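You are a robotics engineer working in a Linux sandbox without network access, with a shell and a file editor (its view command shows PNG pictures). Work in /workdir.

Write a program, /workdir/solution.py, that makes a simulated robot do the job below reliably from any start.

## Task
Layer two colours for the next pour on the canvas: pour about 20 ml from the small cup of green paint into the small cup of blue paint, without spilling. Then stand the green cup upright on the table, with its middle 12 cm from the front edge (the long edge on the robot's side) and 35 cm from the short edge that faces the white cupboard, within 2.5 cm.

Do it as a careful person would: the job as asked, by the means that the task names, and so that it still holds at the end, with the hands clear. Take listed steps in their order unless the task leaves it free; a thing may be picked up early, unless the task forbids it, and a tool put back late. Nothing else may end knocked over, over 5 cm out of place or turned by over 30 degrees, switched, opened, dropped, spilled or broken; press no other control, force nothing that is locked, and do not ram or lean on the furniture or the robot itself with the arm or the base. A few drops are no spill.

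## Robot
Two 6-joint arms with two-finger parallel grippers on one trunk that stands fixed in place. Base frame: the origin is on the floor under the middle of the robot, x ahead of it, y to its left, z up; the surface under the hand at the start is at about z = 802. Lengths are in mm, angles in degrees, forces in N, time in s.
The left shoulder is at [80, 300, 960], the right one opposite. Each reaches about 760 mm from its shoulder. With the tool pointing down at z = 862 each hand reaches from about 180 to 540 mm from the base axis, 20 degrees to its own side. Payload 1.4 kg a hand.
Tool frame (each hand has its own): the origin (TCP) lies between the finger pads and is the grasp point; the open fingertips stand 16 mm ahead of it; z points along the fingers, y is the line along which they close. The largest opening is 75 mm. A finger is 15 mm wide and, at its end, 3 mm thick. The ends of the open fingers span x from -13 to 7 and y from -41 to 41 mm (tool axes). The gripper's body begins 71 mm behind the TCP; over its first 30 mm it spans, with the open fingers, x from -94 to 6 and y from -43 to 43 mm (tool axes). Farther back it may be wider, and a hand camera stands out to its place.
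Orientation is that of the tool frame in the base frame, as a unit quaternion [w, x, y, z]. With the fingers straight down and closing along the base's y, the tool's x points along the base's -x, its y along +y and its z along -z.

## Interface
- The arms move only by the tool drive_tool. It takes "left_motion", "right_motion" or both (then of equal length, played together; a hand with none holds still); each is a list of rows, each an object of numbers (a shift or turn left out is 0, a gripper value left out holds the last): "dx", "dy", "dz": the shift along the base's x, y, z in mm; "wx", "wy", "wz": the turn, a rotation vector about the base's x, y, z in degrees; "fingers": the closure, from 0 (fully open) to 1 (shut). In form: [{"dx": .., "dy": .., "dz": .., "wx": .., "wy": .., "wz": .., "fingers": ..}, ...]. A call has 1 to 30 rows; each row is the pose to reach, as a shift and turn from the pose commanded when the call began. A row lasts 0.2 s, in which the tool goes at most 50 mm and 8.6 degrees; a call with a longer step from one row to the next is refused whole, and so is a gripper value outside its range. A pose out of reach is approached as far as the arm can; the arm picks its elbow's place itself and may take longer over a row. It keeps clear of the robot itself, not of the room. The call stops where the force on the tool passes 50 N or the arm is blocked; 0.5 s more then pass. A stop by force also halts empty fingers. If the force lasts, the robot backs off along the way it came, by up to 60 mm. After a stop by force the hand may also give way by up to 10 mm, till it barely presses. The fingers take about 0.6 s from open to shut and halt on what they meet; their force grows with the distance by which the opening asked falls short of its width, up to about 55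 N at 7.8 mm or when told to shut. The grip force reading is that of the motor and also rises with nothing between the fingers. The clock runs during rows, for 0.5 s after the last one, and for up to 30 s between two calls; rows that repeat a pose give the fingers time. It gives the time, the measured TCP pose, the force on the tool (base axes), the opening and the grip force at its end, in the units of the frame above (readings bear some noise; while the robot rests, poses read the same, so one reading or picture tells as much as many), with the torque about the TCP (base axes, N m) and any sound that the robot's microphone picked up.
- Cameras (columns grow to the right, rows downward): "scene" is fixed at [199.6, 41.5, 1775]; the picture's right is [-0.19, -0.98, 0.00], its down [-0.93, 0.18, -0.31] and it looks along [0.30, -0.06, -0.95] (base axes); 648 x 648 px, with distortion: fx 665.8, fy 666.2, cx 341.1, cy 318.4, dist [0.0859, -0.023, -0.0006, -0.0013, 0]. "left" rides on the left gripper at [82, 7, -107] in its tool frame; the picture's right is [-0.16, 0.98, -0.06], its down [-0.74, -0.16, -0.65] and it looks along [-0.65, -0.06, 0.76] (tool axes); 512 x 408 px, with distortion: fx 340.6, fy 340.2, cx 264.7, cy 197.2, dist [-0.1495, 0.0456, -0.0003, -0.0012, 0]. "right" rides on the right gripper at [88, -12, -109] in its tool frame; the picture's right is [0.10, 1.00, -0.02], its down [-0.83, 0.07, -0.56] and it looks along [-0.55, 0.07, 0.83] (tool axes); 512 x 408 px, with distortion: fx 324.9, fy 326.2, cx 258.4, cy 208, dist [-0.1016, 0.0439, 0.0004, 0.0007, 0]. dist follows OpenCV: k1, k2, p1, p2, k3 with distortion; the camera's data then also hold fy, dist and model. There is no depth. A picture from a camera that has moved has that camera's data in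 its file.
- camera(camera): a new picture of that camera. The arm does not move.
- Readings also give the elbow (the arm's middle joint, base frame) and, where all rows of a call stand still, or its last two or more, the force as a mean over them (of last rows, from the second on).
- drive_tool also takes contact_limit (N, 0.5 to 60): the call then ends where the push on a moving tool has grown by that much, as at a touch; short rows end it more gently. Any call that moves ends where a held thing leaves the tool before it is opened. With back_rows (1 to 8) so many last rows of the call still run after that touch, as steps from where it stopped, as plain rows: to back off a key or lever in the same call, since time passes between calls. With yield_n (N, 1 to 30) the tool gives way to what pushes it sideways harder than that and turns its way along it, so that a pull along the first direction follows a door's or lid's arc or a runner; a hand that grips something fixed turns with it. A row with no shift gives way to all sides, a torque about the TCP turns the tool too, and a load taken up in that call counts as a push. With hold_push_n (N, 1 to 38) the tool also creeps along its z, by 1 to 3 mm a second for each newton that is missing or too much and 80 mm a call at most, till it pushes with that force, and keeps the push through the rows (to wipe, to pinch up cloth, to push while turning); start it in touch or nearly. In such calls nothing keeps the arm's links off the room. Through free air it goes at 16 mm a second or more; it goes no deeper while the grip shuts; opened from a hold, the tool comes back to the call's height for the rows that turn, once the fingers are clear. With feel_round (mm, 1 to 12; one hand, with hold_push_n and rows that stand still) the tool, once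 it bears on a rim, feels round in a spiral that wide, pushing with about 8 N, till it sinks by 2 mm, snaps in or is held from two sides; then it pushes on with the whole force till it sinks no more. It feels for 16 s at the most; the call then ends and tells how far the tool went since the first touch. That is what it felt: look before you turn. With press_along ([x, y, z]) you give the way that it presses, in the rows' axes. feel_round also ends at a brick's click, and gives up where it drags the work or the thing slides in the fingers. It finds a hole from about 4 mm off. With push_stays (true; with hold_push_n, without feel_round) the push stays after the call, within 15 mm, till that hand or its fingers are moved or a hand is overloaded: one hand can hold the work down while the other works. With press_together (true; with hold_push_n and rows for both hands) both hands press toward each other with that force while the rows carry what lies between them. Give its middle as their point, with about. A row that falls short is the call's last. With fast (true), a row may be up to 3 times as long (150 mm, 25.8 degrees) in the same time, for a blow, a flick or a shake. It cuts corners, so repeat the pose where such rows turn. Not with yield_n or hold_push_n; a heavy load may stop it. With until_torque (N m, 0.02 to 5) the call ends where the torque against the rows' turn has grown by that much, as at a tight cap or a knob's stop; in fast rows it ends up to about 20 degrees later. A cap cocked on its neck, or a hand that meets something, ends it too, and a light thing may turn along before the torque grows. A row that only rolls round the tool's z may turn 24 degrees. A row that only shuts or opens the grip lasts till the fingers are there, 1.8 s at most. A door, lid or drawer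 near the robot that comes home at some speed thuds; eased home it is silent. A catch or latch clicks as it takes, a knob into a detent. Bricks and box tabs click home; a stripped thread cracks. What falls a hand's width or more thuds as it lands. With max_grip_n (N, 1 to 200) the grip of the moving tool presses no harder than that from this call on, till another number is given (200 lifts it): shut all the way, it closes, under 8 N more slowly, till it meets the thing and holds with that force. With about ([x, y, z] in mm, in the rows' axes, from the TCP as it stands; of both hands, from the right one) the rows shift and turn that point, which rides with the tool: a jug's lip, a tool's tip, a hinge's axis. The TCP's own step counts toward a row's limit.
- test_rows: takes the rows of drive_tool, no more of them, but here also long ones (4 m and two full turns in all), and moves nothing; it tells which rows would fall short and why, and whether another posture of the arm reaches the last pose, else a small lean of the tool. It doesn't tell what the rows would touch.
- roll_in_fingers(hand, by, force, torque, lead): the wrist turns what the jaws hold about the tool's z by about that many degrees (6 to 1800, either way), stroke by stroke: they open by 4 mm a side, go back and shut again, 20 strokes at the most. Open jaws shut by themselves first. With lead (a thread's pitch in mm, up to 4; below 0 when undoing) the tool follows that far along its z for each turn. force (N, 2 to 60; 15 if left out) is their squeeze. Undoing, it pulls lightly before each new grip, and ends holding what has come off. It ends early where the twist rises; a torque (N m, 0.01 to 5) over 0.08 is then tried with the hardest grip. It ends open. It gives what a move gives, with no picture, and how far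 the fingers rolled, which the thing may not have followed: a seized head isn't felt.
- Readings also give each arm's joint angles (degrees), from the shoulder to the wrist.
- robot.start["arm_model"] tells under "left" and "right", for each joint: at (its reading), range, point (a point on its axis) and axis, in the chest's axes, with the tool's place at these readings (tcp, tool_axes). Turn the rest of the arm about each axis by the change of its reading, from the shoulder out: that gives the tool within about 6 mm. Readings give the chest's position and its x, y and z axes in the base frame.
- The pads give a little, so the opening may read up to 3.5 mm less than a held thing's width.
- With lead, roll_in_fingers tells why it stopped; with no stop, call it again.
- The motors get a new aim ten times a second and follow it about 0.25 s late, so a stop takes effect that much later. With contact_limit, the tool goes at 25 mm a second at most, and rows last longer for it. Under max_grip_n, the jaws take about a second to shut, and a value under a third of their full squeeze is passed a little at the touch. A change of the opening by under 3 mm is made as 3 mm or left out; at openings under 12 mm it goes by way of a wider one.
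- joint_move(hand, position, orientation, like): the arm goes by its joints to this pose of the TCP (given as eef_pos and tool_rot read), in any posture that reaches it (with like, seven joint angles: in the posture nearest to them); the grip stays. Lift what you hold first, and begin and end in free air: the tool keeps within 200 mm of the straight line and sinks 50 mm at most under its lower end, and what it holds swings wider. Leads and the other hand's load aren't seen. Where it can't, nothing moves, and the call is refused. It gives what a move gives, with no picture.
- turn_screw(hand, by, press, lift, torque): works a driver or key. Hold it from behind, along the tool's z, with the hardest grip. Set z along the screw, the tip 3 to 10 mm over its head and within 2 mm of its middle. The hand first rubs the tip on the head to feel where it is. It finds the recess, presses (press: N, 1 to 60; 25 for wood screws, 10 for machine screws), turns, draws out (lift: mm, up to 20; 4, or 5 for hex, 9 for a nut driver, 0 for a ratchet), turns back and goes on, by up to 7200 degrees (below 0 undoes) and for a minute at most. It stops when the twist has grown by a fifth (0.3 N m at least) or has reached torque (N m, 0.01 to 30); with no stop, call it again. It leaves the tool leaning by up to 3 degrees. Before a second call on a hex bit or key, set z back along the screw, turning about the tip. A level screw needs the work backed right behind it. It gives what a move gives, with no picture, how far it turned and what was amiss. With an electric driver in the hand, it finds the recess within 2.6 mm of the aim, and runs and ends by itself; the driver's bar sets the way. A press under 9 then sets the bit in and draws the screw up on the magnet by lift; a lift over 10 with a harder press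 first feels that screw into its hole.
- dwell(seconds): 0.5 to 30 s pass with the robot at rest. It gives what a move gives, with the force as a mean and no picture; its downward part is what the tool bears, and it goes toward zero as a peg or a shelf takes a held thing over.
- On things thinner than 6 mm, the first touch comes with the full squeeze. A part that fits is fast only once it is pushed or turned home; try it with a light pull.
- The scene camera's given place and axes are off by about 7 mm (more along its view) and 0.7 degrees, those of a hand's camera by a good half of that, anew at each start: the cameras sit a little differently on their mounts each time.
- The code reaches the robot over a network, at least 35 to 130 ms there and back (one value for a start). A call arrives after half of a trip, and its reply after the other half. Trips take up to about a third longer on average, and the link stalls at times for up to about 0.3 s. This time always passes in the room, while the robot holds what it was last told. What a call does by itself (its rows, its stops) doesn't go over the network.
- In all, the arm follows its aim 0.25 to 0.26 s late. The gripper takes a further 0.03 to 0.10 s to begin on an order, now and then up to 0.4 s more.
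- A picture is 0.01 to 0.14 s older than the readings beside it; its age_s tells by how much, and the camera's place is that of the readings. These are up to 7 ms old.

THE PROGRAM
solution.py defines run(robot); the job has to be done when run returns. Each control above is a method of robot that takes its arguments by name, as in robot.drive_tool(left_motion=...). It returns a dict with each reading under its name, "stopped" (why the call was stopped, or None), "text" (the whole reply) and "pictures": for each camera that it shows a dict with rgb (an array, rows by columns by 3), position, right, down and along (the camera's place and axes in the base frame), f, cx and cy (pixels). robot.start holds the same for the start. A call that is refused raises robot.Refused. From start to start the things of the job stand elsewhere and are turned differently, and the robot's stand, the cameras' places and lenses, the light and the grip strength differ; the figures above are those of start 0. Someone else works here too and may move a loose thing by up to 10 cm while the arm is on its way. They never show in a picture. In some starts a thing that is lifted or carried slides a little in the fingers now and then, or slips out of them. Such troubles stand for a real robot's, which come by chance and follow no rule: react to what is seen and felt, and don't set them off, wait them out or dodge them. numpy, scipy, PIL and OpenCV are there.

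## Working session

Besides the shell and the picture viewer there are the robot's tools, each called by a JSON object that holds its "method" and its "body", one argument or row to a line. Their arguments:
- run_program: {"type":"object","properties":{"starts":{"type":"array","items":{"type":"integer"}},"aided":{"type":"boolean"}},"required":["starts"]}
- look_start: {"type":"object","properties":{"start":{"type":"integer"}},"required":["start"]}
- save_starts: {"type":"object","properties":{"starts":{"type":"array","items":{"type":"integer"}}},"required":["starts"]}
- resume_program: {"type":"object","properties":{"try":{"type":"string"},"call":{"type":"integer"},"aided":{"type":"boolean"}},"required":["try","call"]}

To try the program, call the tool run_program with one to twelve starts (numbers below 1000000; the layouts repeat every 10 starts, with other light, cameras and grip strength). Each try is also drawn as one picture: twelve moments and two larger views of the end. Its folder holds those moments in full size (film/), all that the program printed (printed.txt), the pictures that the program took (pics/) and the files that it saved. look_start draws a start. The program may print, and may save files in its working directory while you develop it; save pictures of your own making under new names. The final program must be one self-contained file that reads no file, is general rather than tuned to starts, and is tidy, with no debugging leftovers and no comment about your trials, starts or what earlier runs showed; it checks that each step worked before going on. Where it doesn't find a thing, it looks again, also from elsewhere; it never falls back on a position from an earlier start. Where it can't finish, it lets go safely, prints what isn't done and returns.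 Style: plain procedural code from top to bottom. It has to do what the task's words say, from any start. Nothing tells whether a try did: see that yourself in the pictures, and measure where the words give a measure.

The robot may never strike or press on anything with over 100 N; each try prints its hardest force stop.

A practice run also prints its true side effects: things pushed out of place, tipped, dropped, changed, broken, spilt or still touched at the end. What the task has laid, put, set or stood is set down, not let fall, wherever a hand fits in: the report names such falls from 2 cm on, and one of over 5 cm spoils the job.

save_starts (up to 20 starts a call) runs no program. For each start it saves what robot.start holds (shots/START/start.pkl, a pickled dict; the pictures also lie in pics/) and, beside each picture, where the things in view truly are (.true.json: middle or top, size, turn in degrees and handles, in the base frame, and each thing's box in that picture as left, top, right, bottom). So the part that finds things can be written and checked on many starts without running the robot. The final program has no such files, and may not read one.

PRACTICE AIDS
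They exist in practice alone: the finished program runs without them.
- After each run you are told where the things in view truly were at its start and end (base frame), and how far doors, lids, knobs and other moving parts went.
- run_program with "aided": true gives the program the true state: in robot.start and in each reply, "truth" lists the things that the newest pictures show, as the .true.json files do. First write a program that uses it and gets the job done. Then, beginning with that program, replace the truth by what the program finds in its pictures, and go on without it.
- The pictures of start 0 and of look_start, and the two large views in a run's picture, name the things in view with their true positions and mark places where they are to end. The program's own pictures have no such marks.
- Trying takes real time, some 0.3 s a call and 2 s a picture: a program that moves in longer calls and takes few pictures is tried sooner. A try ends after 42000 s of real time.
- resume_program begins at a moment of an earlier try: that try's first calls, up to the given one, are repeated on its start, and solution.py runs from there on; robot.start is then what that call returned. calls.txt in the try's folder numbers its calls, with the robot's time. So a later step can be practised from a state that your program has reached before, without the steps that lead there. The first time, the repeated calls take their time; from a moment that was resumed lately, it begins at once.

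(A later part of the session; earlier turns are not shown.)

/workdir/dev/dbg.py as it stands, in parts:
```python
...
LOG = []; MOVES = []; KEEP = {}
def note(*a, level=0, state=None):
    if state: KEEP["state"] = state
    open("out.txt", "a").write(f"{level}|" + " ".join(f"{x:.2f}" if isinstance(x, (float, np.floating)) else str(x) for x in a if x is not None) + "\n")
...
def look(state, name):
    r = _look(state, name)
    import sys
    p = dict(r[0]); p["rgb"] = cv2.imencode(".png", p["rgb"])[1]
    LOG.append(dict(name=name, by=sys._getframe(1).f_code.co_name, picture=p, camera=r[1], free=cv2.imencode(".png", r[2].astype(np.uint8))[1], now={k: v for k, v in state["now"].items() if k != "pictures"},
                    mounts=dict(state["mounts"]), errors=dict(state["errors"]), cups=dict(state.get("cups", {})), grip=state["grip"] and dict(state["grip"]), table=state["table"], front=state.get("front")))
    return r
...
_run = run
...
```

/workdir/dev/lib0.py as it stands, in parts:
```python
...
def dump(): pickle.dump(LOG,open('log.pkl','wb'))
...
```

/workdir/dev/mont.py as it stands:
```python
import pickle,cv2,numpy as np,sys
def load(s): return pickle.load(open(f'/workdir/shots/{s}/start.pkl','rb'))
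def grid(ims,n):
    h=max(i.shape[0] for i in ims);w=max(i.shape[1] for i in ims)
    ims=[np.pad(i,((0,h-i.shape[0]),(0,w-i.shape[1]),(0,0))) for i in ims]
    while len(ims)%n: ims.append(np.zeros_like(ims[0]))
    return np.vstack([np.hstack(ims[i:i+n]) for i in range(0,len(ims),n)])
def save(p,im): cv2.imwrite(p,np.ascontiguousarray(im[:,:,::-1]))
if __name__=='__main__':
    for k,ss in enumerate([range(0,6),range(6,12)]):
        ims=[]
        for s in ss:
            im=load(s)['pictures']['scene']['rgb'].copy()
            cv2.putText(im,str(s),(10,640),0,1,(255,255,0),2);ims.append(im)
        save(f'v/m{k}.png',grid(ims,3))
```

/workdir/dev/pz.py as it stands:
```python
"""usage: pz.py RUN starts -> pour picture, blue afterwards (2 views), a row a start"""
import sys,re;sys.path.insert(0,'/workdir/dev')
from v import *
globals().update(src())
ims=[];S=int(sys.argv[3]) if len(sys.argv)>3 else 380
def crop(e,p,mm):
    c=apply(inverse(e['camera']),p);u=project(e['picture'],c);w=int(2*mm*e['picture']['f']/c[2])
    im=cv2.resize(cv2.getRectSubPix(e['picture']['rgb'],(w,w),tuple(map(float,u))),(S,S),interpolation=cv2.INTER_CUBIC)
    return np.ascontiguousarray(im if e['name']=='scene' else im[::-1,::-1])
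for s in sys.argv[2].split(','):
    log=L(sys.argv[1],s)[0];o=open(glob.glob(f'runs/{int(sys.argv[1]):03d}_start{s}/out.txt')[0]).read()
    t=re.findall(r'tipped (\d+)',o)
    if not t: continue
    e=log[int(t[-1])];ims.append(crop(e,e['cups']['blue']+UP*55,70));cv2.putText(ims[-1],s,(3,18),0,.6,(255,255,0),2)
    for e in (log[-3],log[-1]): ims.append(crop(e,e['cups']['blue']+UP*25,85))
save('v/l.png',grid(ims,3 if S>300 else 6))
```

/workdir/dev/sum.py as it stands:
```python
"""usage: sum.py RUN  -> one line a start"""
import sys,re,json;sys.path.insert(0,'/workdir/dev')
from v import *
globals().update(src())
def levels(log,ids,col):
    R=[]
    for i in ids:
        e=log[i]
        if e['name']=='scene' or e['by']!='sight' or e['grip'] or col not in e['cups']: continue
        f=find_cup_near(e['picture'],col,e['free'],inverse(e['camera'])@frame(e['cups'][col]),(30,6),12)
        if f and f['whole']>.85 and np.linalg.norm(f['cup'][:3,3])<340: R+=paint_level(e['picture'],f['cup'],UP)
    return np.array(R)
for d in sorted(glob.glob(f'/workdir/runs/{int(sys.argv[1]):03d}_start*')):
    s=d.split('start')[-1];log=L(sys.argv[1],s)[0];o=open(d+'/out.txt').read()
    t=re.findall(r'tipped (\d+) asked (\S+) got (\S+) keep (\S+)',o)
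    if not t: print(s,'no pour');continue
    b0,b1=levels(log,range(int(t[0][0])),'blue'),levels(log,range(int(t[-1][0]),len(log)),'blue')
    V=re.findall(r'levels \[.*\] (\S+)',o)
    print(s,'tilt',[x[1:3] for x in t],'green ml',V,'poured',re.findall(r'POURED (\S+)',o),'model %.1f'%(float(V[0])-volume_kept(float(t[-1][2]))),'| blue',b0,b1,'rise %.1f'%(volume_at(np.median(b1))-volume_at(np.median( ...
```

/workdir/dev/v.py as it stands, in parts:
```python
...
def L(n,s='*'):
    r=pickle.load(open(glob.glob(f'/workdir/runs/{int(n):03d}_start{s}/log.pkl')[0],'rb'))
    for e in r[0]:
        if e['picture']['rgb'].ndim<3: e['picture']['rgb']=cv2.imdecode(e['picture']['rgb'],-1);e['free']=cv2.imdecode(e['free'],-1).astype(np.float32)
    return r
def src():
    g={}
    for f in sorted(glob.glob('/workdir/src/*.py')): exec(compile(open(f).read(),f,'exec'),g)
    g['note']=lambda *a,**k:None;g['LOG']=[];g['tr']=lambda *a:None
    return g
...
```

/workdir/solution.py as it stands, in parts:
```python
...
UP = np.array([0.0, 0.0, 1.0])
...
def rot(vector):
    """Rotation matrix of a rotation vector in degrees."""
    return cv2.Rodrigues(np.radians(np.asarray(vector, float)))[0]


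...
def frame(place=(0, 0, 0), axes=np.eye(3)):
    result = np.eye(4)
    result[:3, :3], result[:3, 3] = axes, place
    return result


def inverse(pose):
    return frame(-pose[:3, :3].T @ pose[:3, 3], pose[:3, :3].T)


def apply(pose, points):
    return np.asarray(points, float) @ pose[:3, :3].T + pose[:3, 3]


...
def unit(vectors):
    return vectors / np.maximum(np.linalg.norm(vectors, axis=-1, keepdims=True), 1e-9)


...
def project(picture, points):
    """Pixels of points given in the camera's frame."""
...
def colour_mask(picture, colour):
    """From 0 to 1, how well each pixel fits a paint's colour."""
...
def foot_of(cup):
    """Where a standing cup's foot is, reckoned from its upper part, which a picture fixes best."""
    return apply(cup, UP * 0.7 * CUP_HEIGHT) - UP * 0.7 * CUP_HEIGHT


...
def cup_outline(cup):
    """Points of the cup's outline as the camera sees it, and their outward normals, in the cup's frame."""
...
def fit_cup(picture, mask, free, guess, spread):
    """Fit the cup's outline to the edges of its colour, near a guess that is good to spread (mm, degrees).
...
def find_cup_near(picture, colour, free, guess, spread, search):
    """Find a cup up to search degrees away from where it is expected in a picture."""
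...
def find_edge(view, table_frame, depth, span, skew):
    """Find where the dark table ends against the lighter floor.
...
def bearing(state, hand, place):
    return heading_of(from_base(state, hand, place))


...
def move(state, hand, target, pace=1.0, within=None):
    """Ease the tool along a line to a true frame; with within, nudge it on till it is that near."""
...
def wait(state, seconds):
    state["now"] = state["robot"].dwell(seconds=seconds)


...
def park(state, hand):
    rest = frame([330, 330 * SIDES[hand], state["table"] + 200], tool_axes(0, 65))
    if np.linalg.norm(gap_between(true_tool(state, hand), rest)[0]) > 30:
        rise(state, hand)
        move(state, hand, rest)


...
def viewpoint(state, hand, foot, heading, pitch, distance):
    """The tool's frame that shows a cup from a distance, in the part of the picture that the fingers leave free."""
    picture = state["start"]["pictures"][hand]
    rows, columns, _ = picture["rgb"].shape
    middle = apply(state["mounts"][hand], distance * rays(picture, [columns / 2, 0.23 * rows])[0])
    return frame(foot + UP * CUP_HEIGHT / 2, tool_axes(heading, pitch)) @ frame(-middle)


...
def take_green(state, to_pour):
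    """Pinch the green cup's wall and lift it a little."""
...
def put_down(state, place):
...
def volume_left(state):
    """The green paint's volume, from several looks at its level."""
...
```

{"method": "run_program", "body": {
  "starts": [11,12,13,15,17,18],
  "aided": true
}}

```text
start 11: the program ran to its end; ended at 237 s after 141 calls; force stops 0; side effects: none; picture: runs/018_start11/film.png
truly, at the start (base frame, mm): green paint cup middle [742.0, 23.0, 826.0], turned -107.0 degrees; blue paint cup middle [498.0, 130.0, 826.0], turned 157.0 degrees; painting table middle [825.0, 336.0, 399.0], turned -92.0 degrees; sponge middle [596.0, -427.0, 816.0]; scale tare button middle [641.0, -340.0, 818.0], slid to -0.0 (shut 0.0, open 2.0); scale middle [673.0, -243.0, 808.0], turned -51.0 degrees
truly, at the end (base frame, mm): green paint cup middle [431.0, -150.0, 826.0], turned -149.0 degrees; blue paint cup middle [498.0, 130.0, 826.0], turned 157.0 degrees; painting table middle [825.0, 336.0, 399.0], turned -92.0 degrees; sponge middle [596.0, -427.0, 816.0]; scale tare button middle [641.0, -340.0, 818.0], slid to -0.0 (shut 0.0, open 2.0); scale middle [673.0, -243.0, 808.0], turned -51.0 degrees
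truly, parts that move: scale tare button slides from 0 (shut) to 2 (open) mm: -0 at the start, -0 to -0 on the way, -0 at the end; spray bottle trigger turns from 0 (shut) to 20 (open) degrees: -0 at the start, -0 to -0 on the way, -0 at the end; orange pot lid turns from 0 (shut) to 130 (open) degrees: -0 at the start, -0 to -0 on the way, -0 at the end
Poured about 23 ml.
The green cup stands 2 mm from its place.

start 12: the program ran to its end; ended at 192 s after 117 calls; force stops 0; side effects: none; picture: runs/018_start12/film.png
truly, at the start (base frame, mm): green paint cup middle [702.0, -64.0, 823.0], turned -54.0 degrees; blue paint cup middle [532.0, 59.0, 823.0], turned 57.0 degrees; painting table middle [836.0, 251.0, 397.0], turned -95.0 degrees; scale tare button middle [586.0, -226.0, 816.0], slid to -0.0 (shut 0.0, open 2.0); sponge middle [548.0, -494.0, 813.0]; scale middle [680.0, -265.0, 806.0], turned -145.0 degrees; orange pot lid middle [813.0, -408.0, 839.0], turned to -0.0 degrees (shut 0.0, open 130.0); orange-lidded pot middle [814.0, -407.0, 817.0], turned -66.0 degrees
truly, at the end (base frame, mm): green paint cup middle [422.0, -214.0, 823.0], turned -62.0 degrees; blue paint cup middle [532.0, 59.0, 823.0], turned 57.0 degrees; painting table middle [836.0, 251.0, 397.0], turned -95.0 degrees; sponge middle [548.0, -494.0, 813.0]; scale tare button middle [586.0, -226.0, 816.0], slid to -0.0 (shut 0.0, open 2.0); scale middle [680.0, -265.0, 806.0], turned -145.0 degrees
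truly, parts that move: scale tare button slides from 0 (shut) to 2 (open) mm: -0 at the start, -0 to -0 on the way, -0 at the end; orange pot lid turns from 0 (shut) to 130 (open) degrees: -0 at the start, -0 to -0 on the way, -0 at the end; spray bottle trigger turns from 0 (shut) to 20 (open) degrees: -0 at the start, -0 to -0 on the way, -0 at the end
Poured about 24 ml.
The green cup stands 9 mm from its place.

start 13: the program ran to its end; ended at 185 s after 107 calls; force stops 0; side effects: none; picture: runs/018_start13/film.png
truly, at the start (base frame, mm): green paint cup middle [644.0, -19.0, 824.0], turned 36.0 degrees; blue paint cup middle [531.0, 59.0, 824.0], turned 137.0 degrees; painting table middle [840.0, 321.0, 398.0], turned -92.0 degrees; scale tare button middle [586.0, -242.0, 817.0], slid to -0.0 (shut 0.0, open 2.0); scale middle [684.0, -214.0, 807.0], turned -107.0 degrees; sponge middle [688.0, -420.0, 814.0]; wet canvas middle [823.0, 354.0, 815.0], turned -59.0 degrees
truly, at the end (base frame, mm): green paint cup middle [440.0, -166.0, 824.0], turned 37.0 degrees; blue paint cup middle [531.0, 59.0, 824.0], turned 137.0 degrees; painting table middle [840.0, 321.0, 398.0], turned -92.0 degrees; scale tare button middle [586.0, -242.0, 817.0], slid to -0.0 (shut 0.0, open 2.0); sponge middle [688.0, -420.0, 814.0]; scale middle [684.0, -214.0, 807.0], turned -107.0 degrees
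truly, parts that move: scale tare button slides from 0 (shut) to 2 (open) mm: -0 at the start, -0 to -0 on the way, -0 at the end; orange pot lid turns from 0 (shut) to 130 (open) degrees: -0 at the start, -0 to -0 on the way, -0 at the end; spray bottle trigger turns from 0 (shut) to 20 (open) degrees: -0 at the start, -0 to -0 on the way, -0 at the end
Poured about 21 ml.
The green cup stands 2 mm from its place.

start 15: the program ran to its end; ended at 188 s after 118 calls; force stops 0; side effects: none; picture: runs/018_start15/film.png
truly, at the start (base frame, mm): green paint cup middle [694.0, -96.0, 831.0], turned 71.0 degrees; blue paint cup middle [488.0, 51.0, 831.0], turned 4.0 degrees; painting table middle [840.0, 248.0, 405.0], turned -94.0 degrees; scale tare button middle [615.0, -395.0, 824.0], slid to -0.0 (shut 0.0, open 2.0); scale middle [684.0, -320.0, 814.0], turned -75.0 degrees
truly, at the end (base frame, mm): green paint cup middle [426.0, -221.0, 831.0], turned 60.0 degrees; blue paint cup middle [488.0, 51.0, 831.0], turned 4.0 degrees; painting table middle [840.0, 248.0, 405.0], turned -94.0 degrees; scale tare button middle [615.0, -395.0, 824.0], slid to -0.0 (shut 0.0, open 2.0); scale middle [684.0, -320.0, 814.0], turned -75.0 degrees; sponge middle [661.0, -500.0, 821.0]
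truly, parts that move: scale tare button slides from 0 (shut) to 2 (open) mm: -0 at the start, -0 to -0 on the way, -0 at the end; orange pot lid turns from 0 (shut) to 130 (open) degrees: -0 at the start, -0 to -0 on the way, -0 at the end; spray bottle trigger turns from 0 (shut) to 20 (open) degrees: -0 at the start, -0 to -0 on the way, -0 at the end
Poured about 23 ml.
The green cup stands 1 mm from its place.

start 17: the program ran to its end; ended at 267 s after 162 calls; force stops 0; side effects: none; picture: runs/018_start17/film.png
truly, at the start (base frame, mm): green paint cup middle [713.0, -13.0, 822.0], turned 104.0 degrees; blue paint cup middle [523.0, 127.0, 822.0], turned -17.0 degrees; painting table middle [792.0, 314.0, 396.0], turned -93.0 degrees; scale tare button middle [560.0, -152.0, 815.0], slid to -0.0 (shut 0.0, open 2.0); sponge middle [591.0, -419.0, 812.0]; scale middle [655.0, -189.0, 805.0], turned -144.0 degrees
truly, at the end (base frame, mm): green paint cup middle [386.0, -168.0, 822.0], turned 114.0 degrees; blue paint cup middle [523.0, 127.0, 822.0], turned -17.0 degrees; painting table middle [792.0, 314.0, 396.0], turned -93.0 degrees; sponge middle [591.0, -419.0, 812.0]; scale tare button middle [560.0, -152.0, 815.0], slid to -0.0 (shut 0.0, open 2.0); scale middle [655.0, -189.0, 805.0], turned -144.0 degrees; water spray bottle middle [751.0, -448.0, 901.0], turned -120.0 degrees
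truly, parts that move: scale tare button slides from 0 (shut) to 2 (open) mm: -0 at the start, -0 to -0 on the way, -0 at the end; spray bottle trigger turns from 0 (shut) to 20 (open) degrees: -0 at the start, -0 to -0 on the way, -0 at the end; orange pot lid turns from 0 (shut) to 130 (open) degrees: -0 at the start, -0 to -0 on the way, -0 at the end
Setback: the green cup is not where it was.
Poured about 20 ml.
Setback: the green cup stands 13 mm from its place.
The green cup stands 1 mm from its place.

start 18: the program ran to its end; ended at 250 s after 146 calls; force stops 0; side effects: none; picture: runs/018_start18/film.png
truly, at the start (base frame, mm): green paint cup middle [714.0, -39.0, 823.0], turned -97.0 degrees; blue paint cup middle [441.0, 71.0, 823.0], turned 46.0 degrees; painting table middle [784.0, 287.0, 397.0], turned -93.0 degrees; scale tare button middle [566.0, -303.0, 816.0], slid to -0.0 (shut 0.0, open 2.0); sponge middle [529.0, -463.0, 813.0]; scale middle [620.0, -216.0, 806.0], turned -64.0 degrees; water spray bottle middle [769.0, -468.0, 902.0], turned -142.0 degrees; wet canvas middle [823.0, 261.0, 814.0], turned -97.0 degrees; white paint cup middle [655.0, 662.0, 844.0], turned -93.0 degrees; clear mixing cup middle [837.0, -307.0, 823.0], turned -88.0 degrees
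truly, at the end (base frame, mm): green paint cup middle [380.0, -191.0, 823.0], turned -80.0 degrees; blue paint cup middle [441.0, 71.0, 823.0], turned 46.0 degrees; painting table middle [784.0, 287.0, 397.0], turned -93.0 degrees; scale tare button middle [566.0, -303.0, 816.0], slid to -0.0 (shut 0.0, open 2.0); sponge middle [529.0, -463.0, 813.0]; scale middle [620.0, -216.0, 806.0], turned -64.0 degrees
truly, parts that move: scale tare button slides from 0 (shut) to 2 (open) mm: -0 at the start, -0 to -0 on the way, -0 at the end; orange pot lid turns from 0 (shut) to 130 (open) degrees: -0 at the start, -0 to -0 on the way, -0 at the end; spray bottle trigger turns from 0 (shut) to 20 (open) degrees: -0 at the start, -0 to -0 on the way, -0 at the end
Setback: stopped in row 11 (right hand): the held thing left the tool; the commanded pose is now the measured one.
Poured about 21 ml.
The green cup stands 1 mm from its place.
```

```bash
cd /workdir; python3 dev/sum.py 18; for s in 17 18; do grep -E 'hold|down|plan|SETB|STEP|aim|carry|lower|rest|PLACED|SOUND|MOVED' runs/018_start$s/out.txt | cut -c1-170; echo; done; grep -B6 -m1 SETBACK runs/018_start17/out.txt | cut -c1-150
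```

```text
11 tilt [('53.18', '52.89')] green ml ['60.77', '37.55'] poured ['23.22'] model 19.9 | blue [23.5 24.9] [30.8 30.4] rise 18.6
12 tilt [('53.70', '53.44')] green ml ['59.70', '35.91'] poured ['23.79'] model 20.0 | blue [24.9 24.8] [31.4 31.2] rise 19.0
13 tilt [('62.02', '61.87')] green ml ['44.85', '23.53'] poured ['21.32'] model 20.3 | blue [24.8 24.5] [30.2 30.5] rise 16.8
15 tilt [('52.41', '52.29')] green ml ['62.37', '39.19'] poured ['23.19'] model 20.3 | blue [24.5 24.9] [30.9 30.9] rise 18.1
17 tilt [('62.24', '62.20')] green ml ['44.51', '24.15'] poured ['20.36'] model 20.4 | blue [24.8 24.2] [30.5 30.5] rise 17.5
18 tilt [('56.04', '55.86')] green ml ['55.13', '33.97'] poured ['21.16'] model 20.2 | blue [24.4 24. ] [30.6 30.9] rise 19.1
0|STEP get_ready 0.00
0|STEP measure_goal 48.50
0|STEP pour 63.20
0|plan right -1 34 16 cost 4.82 room 17.68 [ 23.5  67.3  46.6   7.2 101.4  16.7]
1|  aim [ 0.6  0.2 -0. ]
0|SETBACK the green cup is not where it was
0|STEP pour 88.60
0|plan right -1 34 16 cost 5.09 room 17.68 [ 23.4  68.   45.3   8.  101.   16.7]
1|  aim [ 1.2 -1.1 -0.1]
1|  aim [ 6.9 -0.1  2.2]
1|  down [-1.8 -2.1 -1.9] [-0.   0.4 -0.1] 40.40 ('TRUE', [713.0, -13.0, 822.0], 0, [796.0, 848.0])
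1|  hold 40 6.10 [ 0.7 -3.2  1.2] [-0.  -0.9  0. ] 0.88 at [702.8 -19.9 796.7] 0.99 ('TRUE', [714.0, -16.0, 822.0], 0, [796.0, 849.0])
1|  hold 41 6.10 [0.5 0.2 0.2] [ 0.5  0.1 -0. ] 0.90 at [693.5 -21.2 812. ] 0.55 ('TRUE', [707.0, -21.0, 837.0], 0, [810.0, 863.0])
0|carry 50.00 to [575.9  52.9 794.6]
1|  hold 43 6.10 [-0.2 -0.4 -0.3] [-0.6 -0.  -0. ] 0.98 at [575.8  52.1 840.8] 0.65 ('TRUE', [591.0, 54.0, 865.0], 2, [838.0, 893.0])
1|  hold 44 6.10 [-0.1 -0.1 -0.2] [-0.   0.3 -0. ] 0.97 at [555.3  76.4 877. ] 39.12 ('TRUE', [559.0, 90.0, 894.0], 40, [848.0, 940.0])
1|  hold 52 5.50 [ 4.8  0.7 -0.6] [-0.1 -4.3  0. ] 0.92 at [577.6  56.8 858.3] 4.00 ('TRUE', [589.0, 60.0, 884.0], 3, [855.0, 912.0])
1|  hold 53 5.50 [ 0.3  0.  -0.4] [-0.3  0.9 -0. ] 0.95 at [576.1  53.5 846.4] 0.45 ('TRUE', [589.0, 57.0, 872.0], 1, [846.0, 899.0])
1|  hold 54 5.50 [-0.1  0.1  0.3] [ 0.1 -0.7  0. ] 0.90 at [574.1  52.9 851.8] 0.21 ('TRUE', [588.0, 56.0, 877.0], 1, [850.0, 904.0])
0|STEP stand_at_goal 178.50
0|carry 50.00 to [ 372.1 -171.1  794.6]
1|  hold 55 5.20 [ 3.2  0.7 -0.3] [ 0.6 -2.1  0. ] 0.96 at [ 375.2 -168.5  846.9] 2.41 ('TRUE', [387.0, -165.0, 872.0], 2, [844.0, 900.0])
1|  lower 5 [7.2 1.4 3.8] [-2.2, 0.6, 5.0]
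1|  rest [8.  1.9 4.9] ('TRUE', [396.0, -164.0, 823.0], 3, [795.0, 852.0])
0|PLACED [12.1  4.1  0. ]
0|SETBACK the green cup stands 13 mm from its place
0|STEP stand_at_goal 206.70
0|plan left 1 45 18 cost 0.00 room 41.96 [45.8 48.3 76.8 14.7 77.4 -0.7]
1|  aim [-0.4 -0.1  1.3]
1|  aim [1.  0.3 0.8]
1|  down [0.4 1.  0.3] [0.1 0.1 0.2] 76.30 ('TRUE', [397.0, -164.0, 822.0], 0, [796.0, 848.0])
1|  hold 64 5.20 [3.5 3.1 1.6] [-0.1 -0.8 -0. ] 0.93 at [ 389.3 -167.1  795.3] 0.88 ('TRUE', [400.0, -163.0, 822.0], 1, [796.0, 849.0])
1|  hold 65 5.20 [ 0.8 -0.1  0.1] [ 0.3  0.2 -0. ] 0.88 at [ 383.5 -160.4  810.7] 0.30 ('TRUE', [394.0, -156.0, 837.0], 0, [811.0, 864.0])
0|carry 22.00 to [ 372.1 -171.1  794.6]
1|  hold 66 5.20 [ 0.4 -0.2 -0.1] [-0.  -0.3  0. ] 0.90 at [ 373.1 -171.9  818.3] 0.63 ('TRUE', [386.0, -165.0, 844.0], 1, [817.0, 871.0])
1|  lower 5 [ 0.7 -2.3  0.9] [1.5, -0.2, 1.5]
1|  rest [ 1.5 -1.7  0.9] ('TRUE', [386.0, -168.0, 822.0], 0, [796.0, 849.0])
0|PLACED [ 0.9 -0.   0. ]

0|STEP get_ready 0.00
0|STEP measure_goal 52.40
0|STEP pour 68.10
0|plan right -1 31 15 cost 6.39 room 12.75 [ 21.7  67.8  47.7   9.1 105.   14.4]
1|  aim [ 3.   1.2 -0.8]
1|  aim [ 1.6 -6.7  4.9]
1|  down [-1.1 -0.5 -2.1] [-0.1  0.2 -0.2] 43.70 ('TRUE', [714.0, -39.0, 823.0], 0, [797.0, 849.0])
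1|  hold 35 5.10 [ 5.  -1.5 -2.2] [ 0.9 -1.9  0. ] 0.93 at [693.  -34.1 802.5] 2.17 ('TRUE', [711.0, -47.0, 823.0], 1, [796.0, 851.0])
1|  hold 36 5.10 [1.  0.  0.1] [-0.2 -0.1 -0. ] 0.93 at [688.5 -34.3 825.5] 2.65 ('TRUE', [705.0, -50.0, 847.0], 2, [820.0, 875.0])
0|carry 22.00 to [492.2  11.8 800.5]
0|SETBACK stopped in row 11 (right hand): the held thing left the tool; the commanded pose is now the measured one
0|STEP pour 115.00
0|plan right -1 41 17 cost 2.66 room 35.35 [20.2 64.3 47.6 22.3 99.6 15.2]
1|  aim [ 1.  -0.6  1. ]
1|  aim [ 3.7  0.4 -0.5]
1|  down [ 0.4 -0.3  0.2] [ 0.2 -0.2  0.1] 47.20 ('TRUE', [674.0, -52.0, 823.0], 0, [797.0, 849.0])
1|  hold 43 5.30 [ 3.6 -1.5  0.5] [ 1.3 -0.7  0. ] 0.92 at [659.7 -40.2 798.6] 1.80 ('TRUE', [675.0, -57.0, 824.0], 1, [796.0, 851.0])
1|  hold 44 5.30 [-0.2 -0.1 -0. ] [-0.   0.3 -0. ] 0.93 at [650.7 -41.9 814.9] 1.48 ('TRUE', [666.0, -61.0, 840.0], 1, [813.0, 867.0])
0|carry 50.00 to [492.3  11.8 800.5]
1|  hold 46 5.30 [ 0.6  0.3 -0.1] [0.1 0.2 0. ] 0.94 at [492.6  10.5 847.9] 0.75 ('TRUE', [510.0, -8.0, 875.0], 1, [848.0, 901.0])
1|  hold 47 4.90 [ 2.7 -0.4 -0.1] [-0.5 -3.4 -0. ] 0.95 at [471.3  37.7 884.7] 35.27 ('TRUE', [479.0, 29.0, 905.0], 35, [858.0, 951.0])
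1|  hold 55 4.80 [ 0.1 -0.1 -0.2] [-0.5 -0.3 -0. ] 0.83 at [491.2  13.2 867. ] 1.05 ('TRUE', [508.0, -2.0, 893.0], 2, [866.0, 921.0])
1|  hold 56 4.80 [ 0.3  0.1 -0.2] [0.3 0.1 0. ] 0.81 at [492.5  12.  851.9] 0.73 ('TRUE', [510.0, -4.0, 879.0], 1, [852.0, 906.0])
1|  hold 57 4.80 [-0.5 -0.4  0.2] [-0.6  0.1 -0. ] 0.84 at [492.9  11.5 859.2] 0.52 ('TRUE', [510.0, -4.0, 886.0], 1, [859.0, 913.0])
1|  hold 58 4.80 [ 0.3  0.3 -0.2] [ 0.3 -0.1  0. ] 0.81 at [492.3  11.4 863.8] 0.81 ('TRUE', [509.0, -4.0, 890.0], 1, [863.0, 917.0])
0|STEP stand_at_goal 207.90
0|carry 22.00 to [ 363.7 -182.9  800.5]
1|  hold 59 4.80 [-0.1 -0.3  0.2] [0.1 0.3 0. ] 0.90 at [ 362.6 -183.5  824.6] 0.36 ('TRUE', [372.0, -193.0, 850.0], 2, [823.0, 878.0])
1|  lower 5 [ 1.7 -0.2 -3.4] [-3.2, -0.3, 2.5]
1|  lower 10 [ 4.9  2.1 -3.8] [0.8, -2.4, 5.5]
1|  rest [ 4.6  2.1 -4.1] ('TRUE', [379.0, -192.0, 824.0], 3, [795.0, 853.0])
0|PLACED [0.2 0.9 0. ]

1|  aim [ 0.6  0.2 -0. ]
2|      nudge [-0.3 -1.8 -5.1] [-0.   0.5 -0.4]
1|  overview 33 {'blue': array([508.5, 124.1, 794.6])}
1|  sight right 34 blue -
1|  sight right 34 green -
1|  errors right [-0.   0.7  0.3  2.3  0.4  1.  -3.3 -4.8  2.8]
0|SETBACK the green cup is not where it was
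```

```bash
cd /workdir && python3 dev/pz.py 18 11,12,13,15,17,18 250
```

```text
(no output)
```

View /workdir/v/l.png

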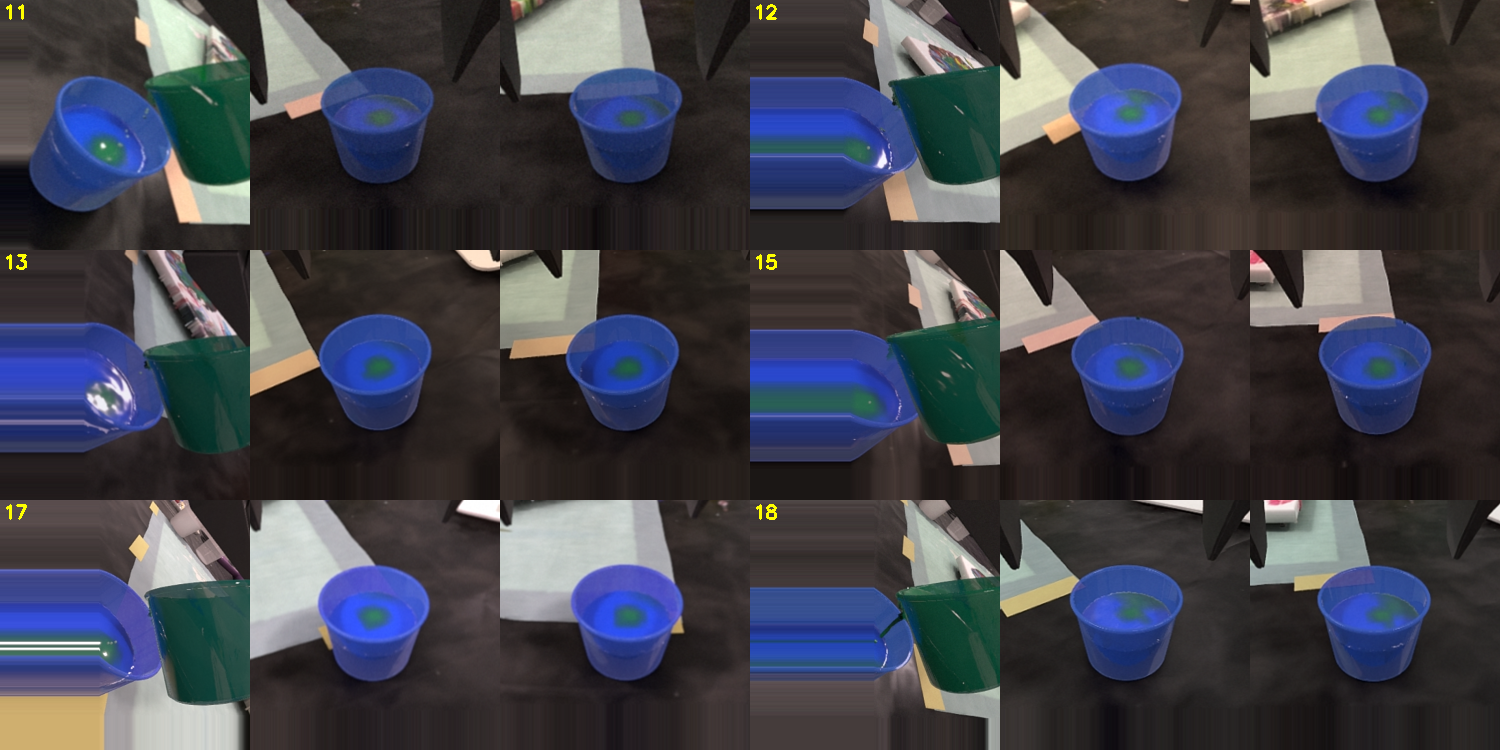

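```bash
cd /workdir && cat > dev/x6.py <<'E'


DO_POUR = False
_pour = pour
def pour(state):
    if DO_POUR: _pour(state)
def measure_goal(state):
    ends = find_edge(look(state, "scene"), frame([310, 0, state["table"]], rot([0, 0, 180])), 150, (-400, 400), 14)
    along = unit(ends[1] - ends[0])
    state["front"] = frame(ends[0] - along * ends[0, 1] / along[1], np.c_[np.cross(along, UP), along, UP])
def stand_at_goal(state):
    T = {x["name"]: x for x in state["start"]["truth"]}
    if not state["grip"]: take_green(state, False); note("V", volume_left(state))
    p = np.array(T["scale"]["centre"]) + state["cups"]["blue"] - T["blue paint cup"]["centre"]
    p += 25 * unit(np.subtract(T["scale"]["centre"], T["scale tare button"]["centre"]))
    p[2] = state["table"] + np.ptp(T["scale"]["foot_top_z"])
    h = state["grip"]["hand"]; put_down(state, p)
    move(state, h, viewpoint(state, h, p - [60, 0, 0], bearing(state, h, p), 62, 280)); wait(state, 2); look(state, h); note("SCALE", len(LOG) - 1)
    park(state, h)
def run(robot):
    try: _run(robot)
    finally: pickle.dump((LOG, {k: v for k, v in robot.start.items() if k != "pictures"}, MOVES, {}), open("log.pkl", "wb"))
E
cat src/[a-z]_*.py dev/dbg.py dev/x6.py > solution.py; python3 -m py_compile solution.py
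cat > dev/e6.py <<'E'
import sys;sys.path.insert(0,'dev')
from v import *
globals().update(src())
ims=[]
for s in (17,18,11,12):
  log=L(18,s)[0]
  for i,e in enumerate(log):
    if e['name']=='scene' or e['by']!='sight' or e['grip'] or 'green' not in e['cups']: continue
    g=inverse(e['camera'])@frame(e['cups']['green'])
    if np.linalg.norm(g[:3,3])>175: continue
    f=find_cup_near(e['picture'],'green',e['free'],g,(8,2),12);f0=fit_cup(e['picture'],colour_mask(e['picture'],'green'),e['free'],g,np.repeat((8,2),[3,2]))
    print(s,i,[x and (foot_of(e['camera']@x['cup'])-e['cups']['green'],round(x['share'],2),round(x['whole'],2)) for x in (f,f0)])
    im=(e['picture']['rgb']*(.6+.4*e['free'][...,None])).astype(np.uint8)
    for p in project(e['picture'],apply(g,cup_outline(g)[0])): cv2.circle(im,tuple(map(int,p)),1,(255,255,0),-1)
    for p in (f or f0)['edges']: cv2.circle(im,tuple(map(int,p)),2,(255,0,0),-1)
    ims.append(cv2.resize(im[::-1,::-1],None,fx=.75,fy=.75,interpolation=cv2.INTER_AREA))
save('v/l.png',grid(ims,4))
E
python3 dev/e6.py
```

```text
17 34 [None, (array([ 3.8, -2.2,  4. ]), np.float64(0.72), np.float64(0.39))]
17 39 [(array([6.9, 0.1, 2.3]), np.float64(0.78), np.float64(0.4)), (array([ 2.1, -0.3,  5.1]), np.float64(0.78), np.float64(0.42))]
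18 34 [(array([ 0.8, -9.5,  6.3]), np.float64(0.89), np.float64(0.55)), (array([ 0.8, -9.5,  6.3]), np.float64(0.9), np.float64(0.56))]
18 42 [(array([ 4.3,  0.9, -1. ]), np.float64(0.99), np.float64(0.6)), (array([ 4.3,  0.9, -1. ]), np.float64(0.99), np.float64(0.6))]
11 31 [(array([8.1, 2.2, 0.2]), np.float64(0.93), np.float64(0.48)), (array([7.9, 2.3, 0.2]), np.float64(0.93), np.float64(0.48))]
12 34 [(array([ 1.7, -2. ,  0.3]), np.float64(0.97), np.float64(0.62)), (array([ 1.7, -2. ,  0.4]), np.float64(0.97), np.float64(0.62))]
```

View /workdir/v/l.png

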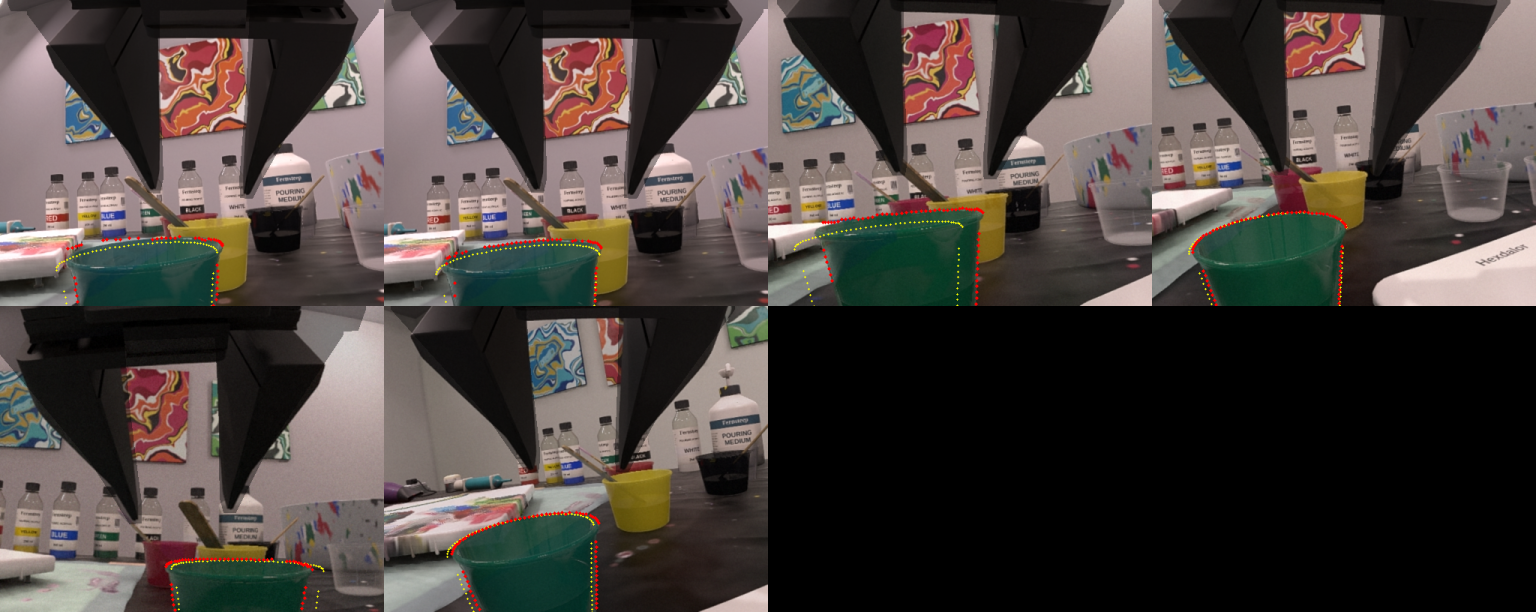

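{"method": "run_program", "body": {
  "starts": [13,15],
  "aided": true
}}

```text
start 13: the program ran to its end; ended at 105 s after 59 calls; force stops 0; side effects: none; picture: runs/019_start13/film.png
truly, at the start (base frame, mm): green paint cup middle [644.0, -19.0, 824.0], turned 36.0 degrees; blue paint cup middle [531.0, 59.0, 824.0], turned 137.0 degrees; painting table middle [840.0, 321.0, 398.0], turned -92.0 degrees; scale tare button middle [586.0, -242.0, 817.0], slid to -0.0 (shut 0.0, open 2.0); scale middle [684.0, -214.0, 807.0], turned -107.0 degrees; sponge middle [688.0, -420.0, 814.0]; wet canvas middle [823.0, 354.0, 815.0], turned -59.0 degrees
truly, at the end (base frame, mm): green paint cup middle [712.0, -202.0, 842.0], turned 6.0 degrees; blue paint cup middle [531.0, 59.0, 824.0], turned 137.0 degrees; painting table middle [840.0, 321.0, 398.0], turned -92.0 degrees; scale tare button middle [586.0, -242.0, 817.0], slid to -0.0 (shut 0.0, open 2.0); sponge middle [688.0, -420.0, 814.0]; scale middle [684.0, -214.0, 807.0], turned -107.0 degrees
truly, parts that move: scale tare button slides from 0 (shut) to 2 (open) mm: -0 at the start, -0 to -0 on the way, -0 at the end; orange pot lid turns from 0 (shut) to 130 (open) degrees: -0 at the start, -0 to -0 on the way, -0 at the end; purple pot lid turns from 0 (shut) to 130 (open) degrees: -0 at the start, -0 to -0 on the way, -0 at the end; spray bottle trigger turns from 0 (shut) to 20 (open) degrees: -0 at the start, -0 to -0 on the way, -0 at the end

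start 15: the program ran to its end; ended at 288 s after 158 calls; force stops 0; side effects: none; picture: runs/019_start15/film.png
truly, at the start (base frame, mm): green paint cup middle [694.0, -96.0, 831.0], turned 71.0 degrees; blue paint cup middle [488.0, 51.0, 831.0], turned 4.0 degrees; painting table middle [840.0, 248.0, 405.0], turned -94.0 degrees; scale tare button middle [615.0, -395.0, 824.0], slid to -0.0 (shut 0.0, open 2.0); scale middle [684.0, -320.0, 814.0], turned -75.0 degrees
truly, at the end (base frame, mm): green paint cup middle [639.0, -161.0, 831.0], turned 58.0 degrees; blue paint cup middle [488.0, 51.0, 831.0], turned 4.0 degrees; painting table middle [840.0, 248.0, 405.0], turned -94.0 degrees; scale tare button middle [615.0, -395.0, 824.0], slid to -0.0 (shut 0.0, open 2.0); scale middle [684.0, -320.0, 814.0], turned -75.0 degrees; sponge middle [661.0, -500.0, 821.0]
truly, parts that move: scale tare button slides from 0 (shut) to 2 (open) mm: -0 at the start, -0 to -0 on the way, -0 at the end; orange pot lid turns from 0 (shut) to 130 (open) degrees: -0 at the start, -0 to -0 on the way, -0 at the end; purple pot lid turns from 0 (shut) to 130 (open) degrees: -0 at the start, -0 to -0 on the way, -0 at the end; spray bottle trigger turns from 0 (shut) to 20 (open) degrees: -0 at the start, -0 to -0 on the way, -0 at the end
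Setback: the green cup is not in the fingers as it should be.
Setback: the green cup is not where it was.
Setback: the green cup is not in the fingers as it should be.
Setback: the green cup is not in the fingers as it should be.
Setback: the green cup is not in the fingers as it should be.
Not done: the paint is poured, but the green cup is not at its place.
```

```bash
cd /workdir && grep -E 'hold|down|plan|SETB|aim|carry|lower|rest|SOUND|MOVED|\|V|SCALE' runs/019_start15/out.txt | cut -c1-170; grep -E '\|V|SCALE|levels' runs/019_start13/out.txt; ids=$(grep -E 'hold [0-9]+ [0-9.]+ - ' runs/019_start15/out.txt | awk '{print $3}' | paste -sd,); echo $ids; python3 dev/v.py 19 15 $ids 4 0.75; cp v/l.png v/l2.png; python3 dev/v.py 19 13 $(grep SCALE runs/019_start13/out.txt | cut -d' ' -f2) 1
```

```text
0|plan right -1 37 16 cost 2.50 room 29.49 [12.3 65.2 46.5 17.9 80.5  3.4]
1|  aim [ 0.8 -0.   0.7]
1|  aim [ 0.7 -1.3 -1. ]
1|  down [ 0.2 -2.4 -1.2] [ 0.1 -0.1 -0. ] 46.00 ('TRUE', [694.0, -96.0, 831.0], 0, [805.0, 857.0])
1|  hold 22 5.40 [ 1.6 -2.2  1.5] [ 1.3 -0.9  0. ] 0.89 at [ 702.3 -107.8  809.4] 1.79 ('TRUE', [693.0, -101.0, 832.0], 2, [804.0, 860.0])
1|  hold 23 5.10 [ 5.5 -0.1 -3.2] [-1.2 -4.3  0. ] 0.88 at [ 701.  -109.5  824.9] 5.02 ('TRUE', [689.0, -102.0, 847.0], 4, [817.0, 876.0])
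0|V 62.55
0|carry 42.00 to [ 707.6 -308.   828.9]
1|  hold 24 5.10 - ('TRUE', [700.0, -301.0, 889.0], 1, [862.0, 916.0])
0|SETBACK the green cup is not in the fingers as it should be
0|carry 50.00 to [ 646.8 -169.7  810.9]
1|  hold 25 5.10 [-0.5 -0.3  0.4] [-0.4  0.6  0. ] 0.93 at [ 646.4 -169.5  863.8] 0.84 ('TRUE', [639.0, -163.0, 886.0], 1, [859.0, 913.0])
1|  lower 5 [-0.6  1.6 -3.1] [0.1, 0.1, 0.5]
1|  lower 10 [ 3.   1.3 -2.9] [0.4, 1.1, 2.4]
1|  rest [ 3.8  1.4 -2.5] ('TRUE', [644.0, -160.0, 832.0], 2, [804.0, 860.0])
0|plan right -1 45 18 cost 0.00 room 45.05 [ 7.1 53.  65.  19.8 79.2  0.9]
1|  aim [ 0.3 -0.6 -0.5]
0|SETBACK the green cup is not where it was
0|plan right -1 45 18 cost 0.00 room 45.05 [ 7.  52.6 66.1 19.  79.2  1. ]
1|  aim [ 0.1  0.3 -0.1]
1|  aim [ 1.2 -1.5 -1.3]
1|  down [-1.1 -0.9 -1.9] [ 0.   0.3 -0.1] 65.80 ('TRUE', [644.0, -160.0, 831.0], 0, [805.0, 857.0])
1|  hold 36 5.80 [ 0.4 -3.8  3.1] [-0.  -0.3 -0. ] 0.87 at [ 652.5 -173.   809.1] 0.61 ('TRUE', [644.0, -165.0, 831.0], 0, [805.0, 858.0])
1|  hold 37 5.40 [ 1.6  0.5 -1.1] [-0.2 -1.3 -0. ] 0.88 at [ 645.2 -174.7  824. ] 1.16 ('TRUE', [636.0, -167.0, 845.0], 1, [818.0, 872.0])
0|V 62.55
0|carry 44.86 to [ 707.6 -308.   828.9]
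1|  hold 38 5.40 - ('TRUE', [699.0, -302.0, 890.0], 1, [863.0, 917.0])
0|SETBACK the green cup is not in the fingers as it should be
0|carry 50.00 to [ 644.7 -167.8  810.9]
1|  hold 39 5.40 [-0.6 -0.   0.3] [ 0.3  1.  -0. ] 0.83 at [ 641.7 -168.   858. ] 1.63 ('TRUE', [635.0, -163.0, 879.0], 1, [852.0, 906.0])
1|  lower 5 [4.1 1.3 0.1] [0.8, 0.4, 1.6]
1|  rest [ 4.3  1.3 -0.1] ('TRUE', [642.0, -160.0, 832.0], 3, [804.0, 861.0])
0|plan right -1 45 18 cost 0.00 room 45.05 [ 7.  52.2 66.8 18.6 79.1  0.7]
1|  aim [ 0.1  0.4 -0.5]
1|  aim [ 1.  -1.8 -1. ]
1|  down [-0.1 -1.6 -1.2] [-0.  -0.3 -0.1] 67.20 ('TRUE', [642.0, -160.0, 831.0], 0, [805.0, 857.0])
1|  hold 45 5.80 [ 0.1 -3.5  3. ] [ 0.3  0.1 -0. ] 0.88 at [ 651.3 -172.4  809.3] 0.71 ('TRUE', [642.0, -166.0, 831.0], 0, [805.0, 858.0])
1|  hold 46 5.80 [-0.5  0.3  0.6] [ 1.3 -0.  -0. ] 0.82 at [ 641.2 -174.4  825.9] 1.76 ('TRUE', [633.0, -167.0, 846.0], 1, [820.0, 873.0])
0|V 62.19
0|carry 45.50 to [ 707.6 -307.9  828.9]
1|  hold 47 5.80 - ('TRUE', [701.0, -304.0, 888.0], 2, [861.0, 915.0])
0|SETBACK the green cup is not in the fingers as it should be
0|carry 50.00 to [ 645.9 -168.3  810.9]
1|  hold 48 5.80 [-0.3 -0.5  0.1] [-1.4  0.6 -0. ] 0.87 at [ 643.4 -170.4  859. ] 2.10 ('TRUE', [636.0, -165.0, 879.0], 2, [852.0, 907.0])
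1|  lower 5 [ 1.6 -0.1 -0.6] [1.1, 1.3, 1.8]
1|  rest [1.5 0.7 0. ] ('TRUE', [640.0, -161.0, 832.0], 2, [804.0, 860.0])
0|plan right -1 45 18 cost 0.00 room 45.05 [ 6.9 51.7 67.9 18.1 78.9  0.4]
1|  aim [-0.3  0.2 -0.5]
1|  aim [ 0.9 -1.  -1.1]
1|  down [ 1.5 -0.5  2.9] [-0.2 -0.3 -0.1] 67.20 ('TRUE', [640.0, -161.0, 831.0], 0, [805.0, 857.0])
1|  hold 54 4.80 [ 1.6 -1.7 -1.5] [ 0.5  0.3 -0. ] 0.87 at [ 652.3 -170.6  809.8] 0.66 ('TRUE', [643.0, -163.0, 832.0], 1, [805.0, 858.0])
1|  hold 55 4.80 [ 0.3  0.1 -0.2] [ 0.1  0.2 -0. ] 0.91 at [ 645.1 -172.4  826.1] 0.80 ('TRUE', [636.0, -165.0, 847.0], 1, [821.0, 874.0])
0|V 61.84
0|carry 45.50 to [ 707.6 -308.   828.9]
1|  hold 56 4.80 - ('TRUE', [699.0, -301.0, 893.0], 1, [866.0, 920.0])
0|SETBACK the green cup is not in the fingers as it should be
0|carry 50.00 to [ 646.2 -167.8  810.9]
1|  hold 57 4.50 [ 2.7 -0.3  0.7] [-0.4 -3.2  0. ] 0.79 at [ 647.4 -168.6  859.7] 2.89 ('TRUE', [639.0, -164.0, 879.0], 3, [851.0, 908.0])
1|  lower 5 [0.9 0.9 0.4] [1.9, -0.1, 1.2]
1|  rest [1.1 0.9 1.3] ('TRUE', [639.0, -161.0, 832.0], 1, [805.0, 858.0])
0|levels [19.1 19.2 20.  19.8 18.8 19.  19.5 20.1 19.9] 45.52
0|V 45.52
0|SCALE 25
24,38,47,56
```

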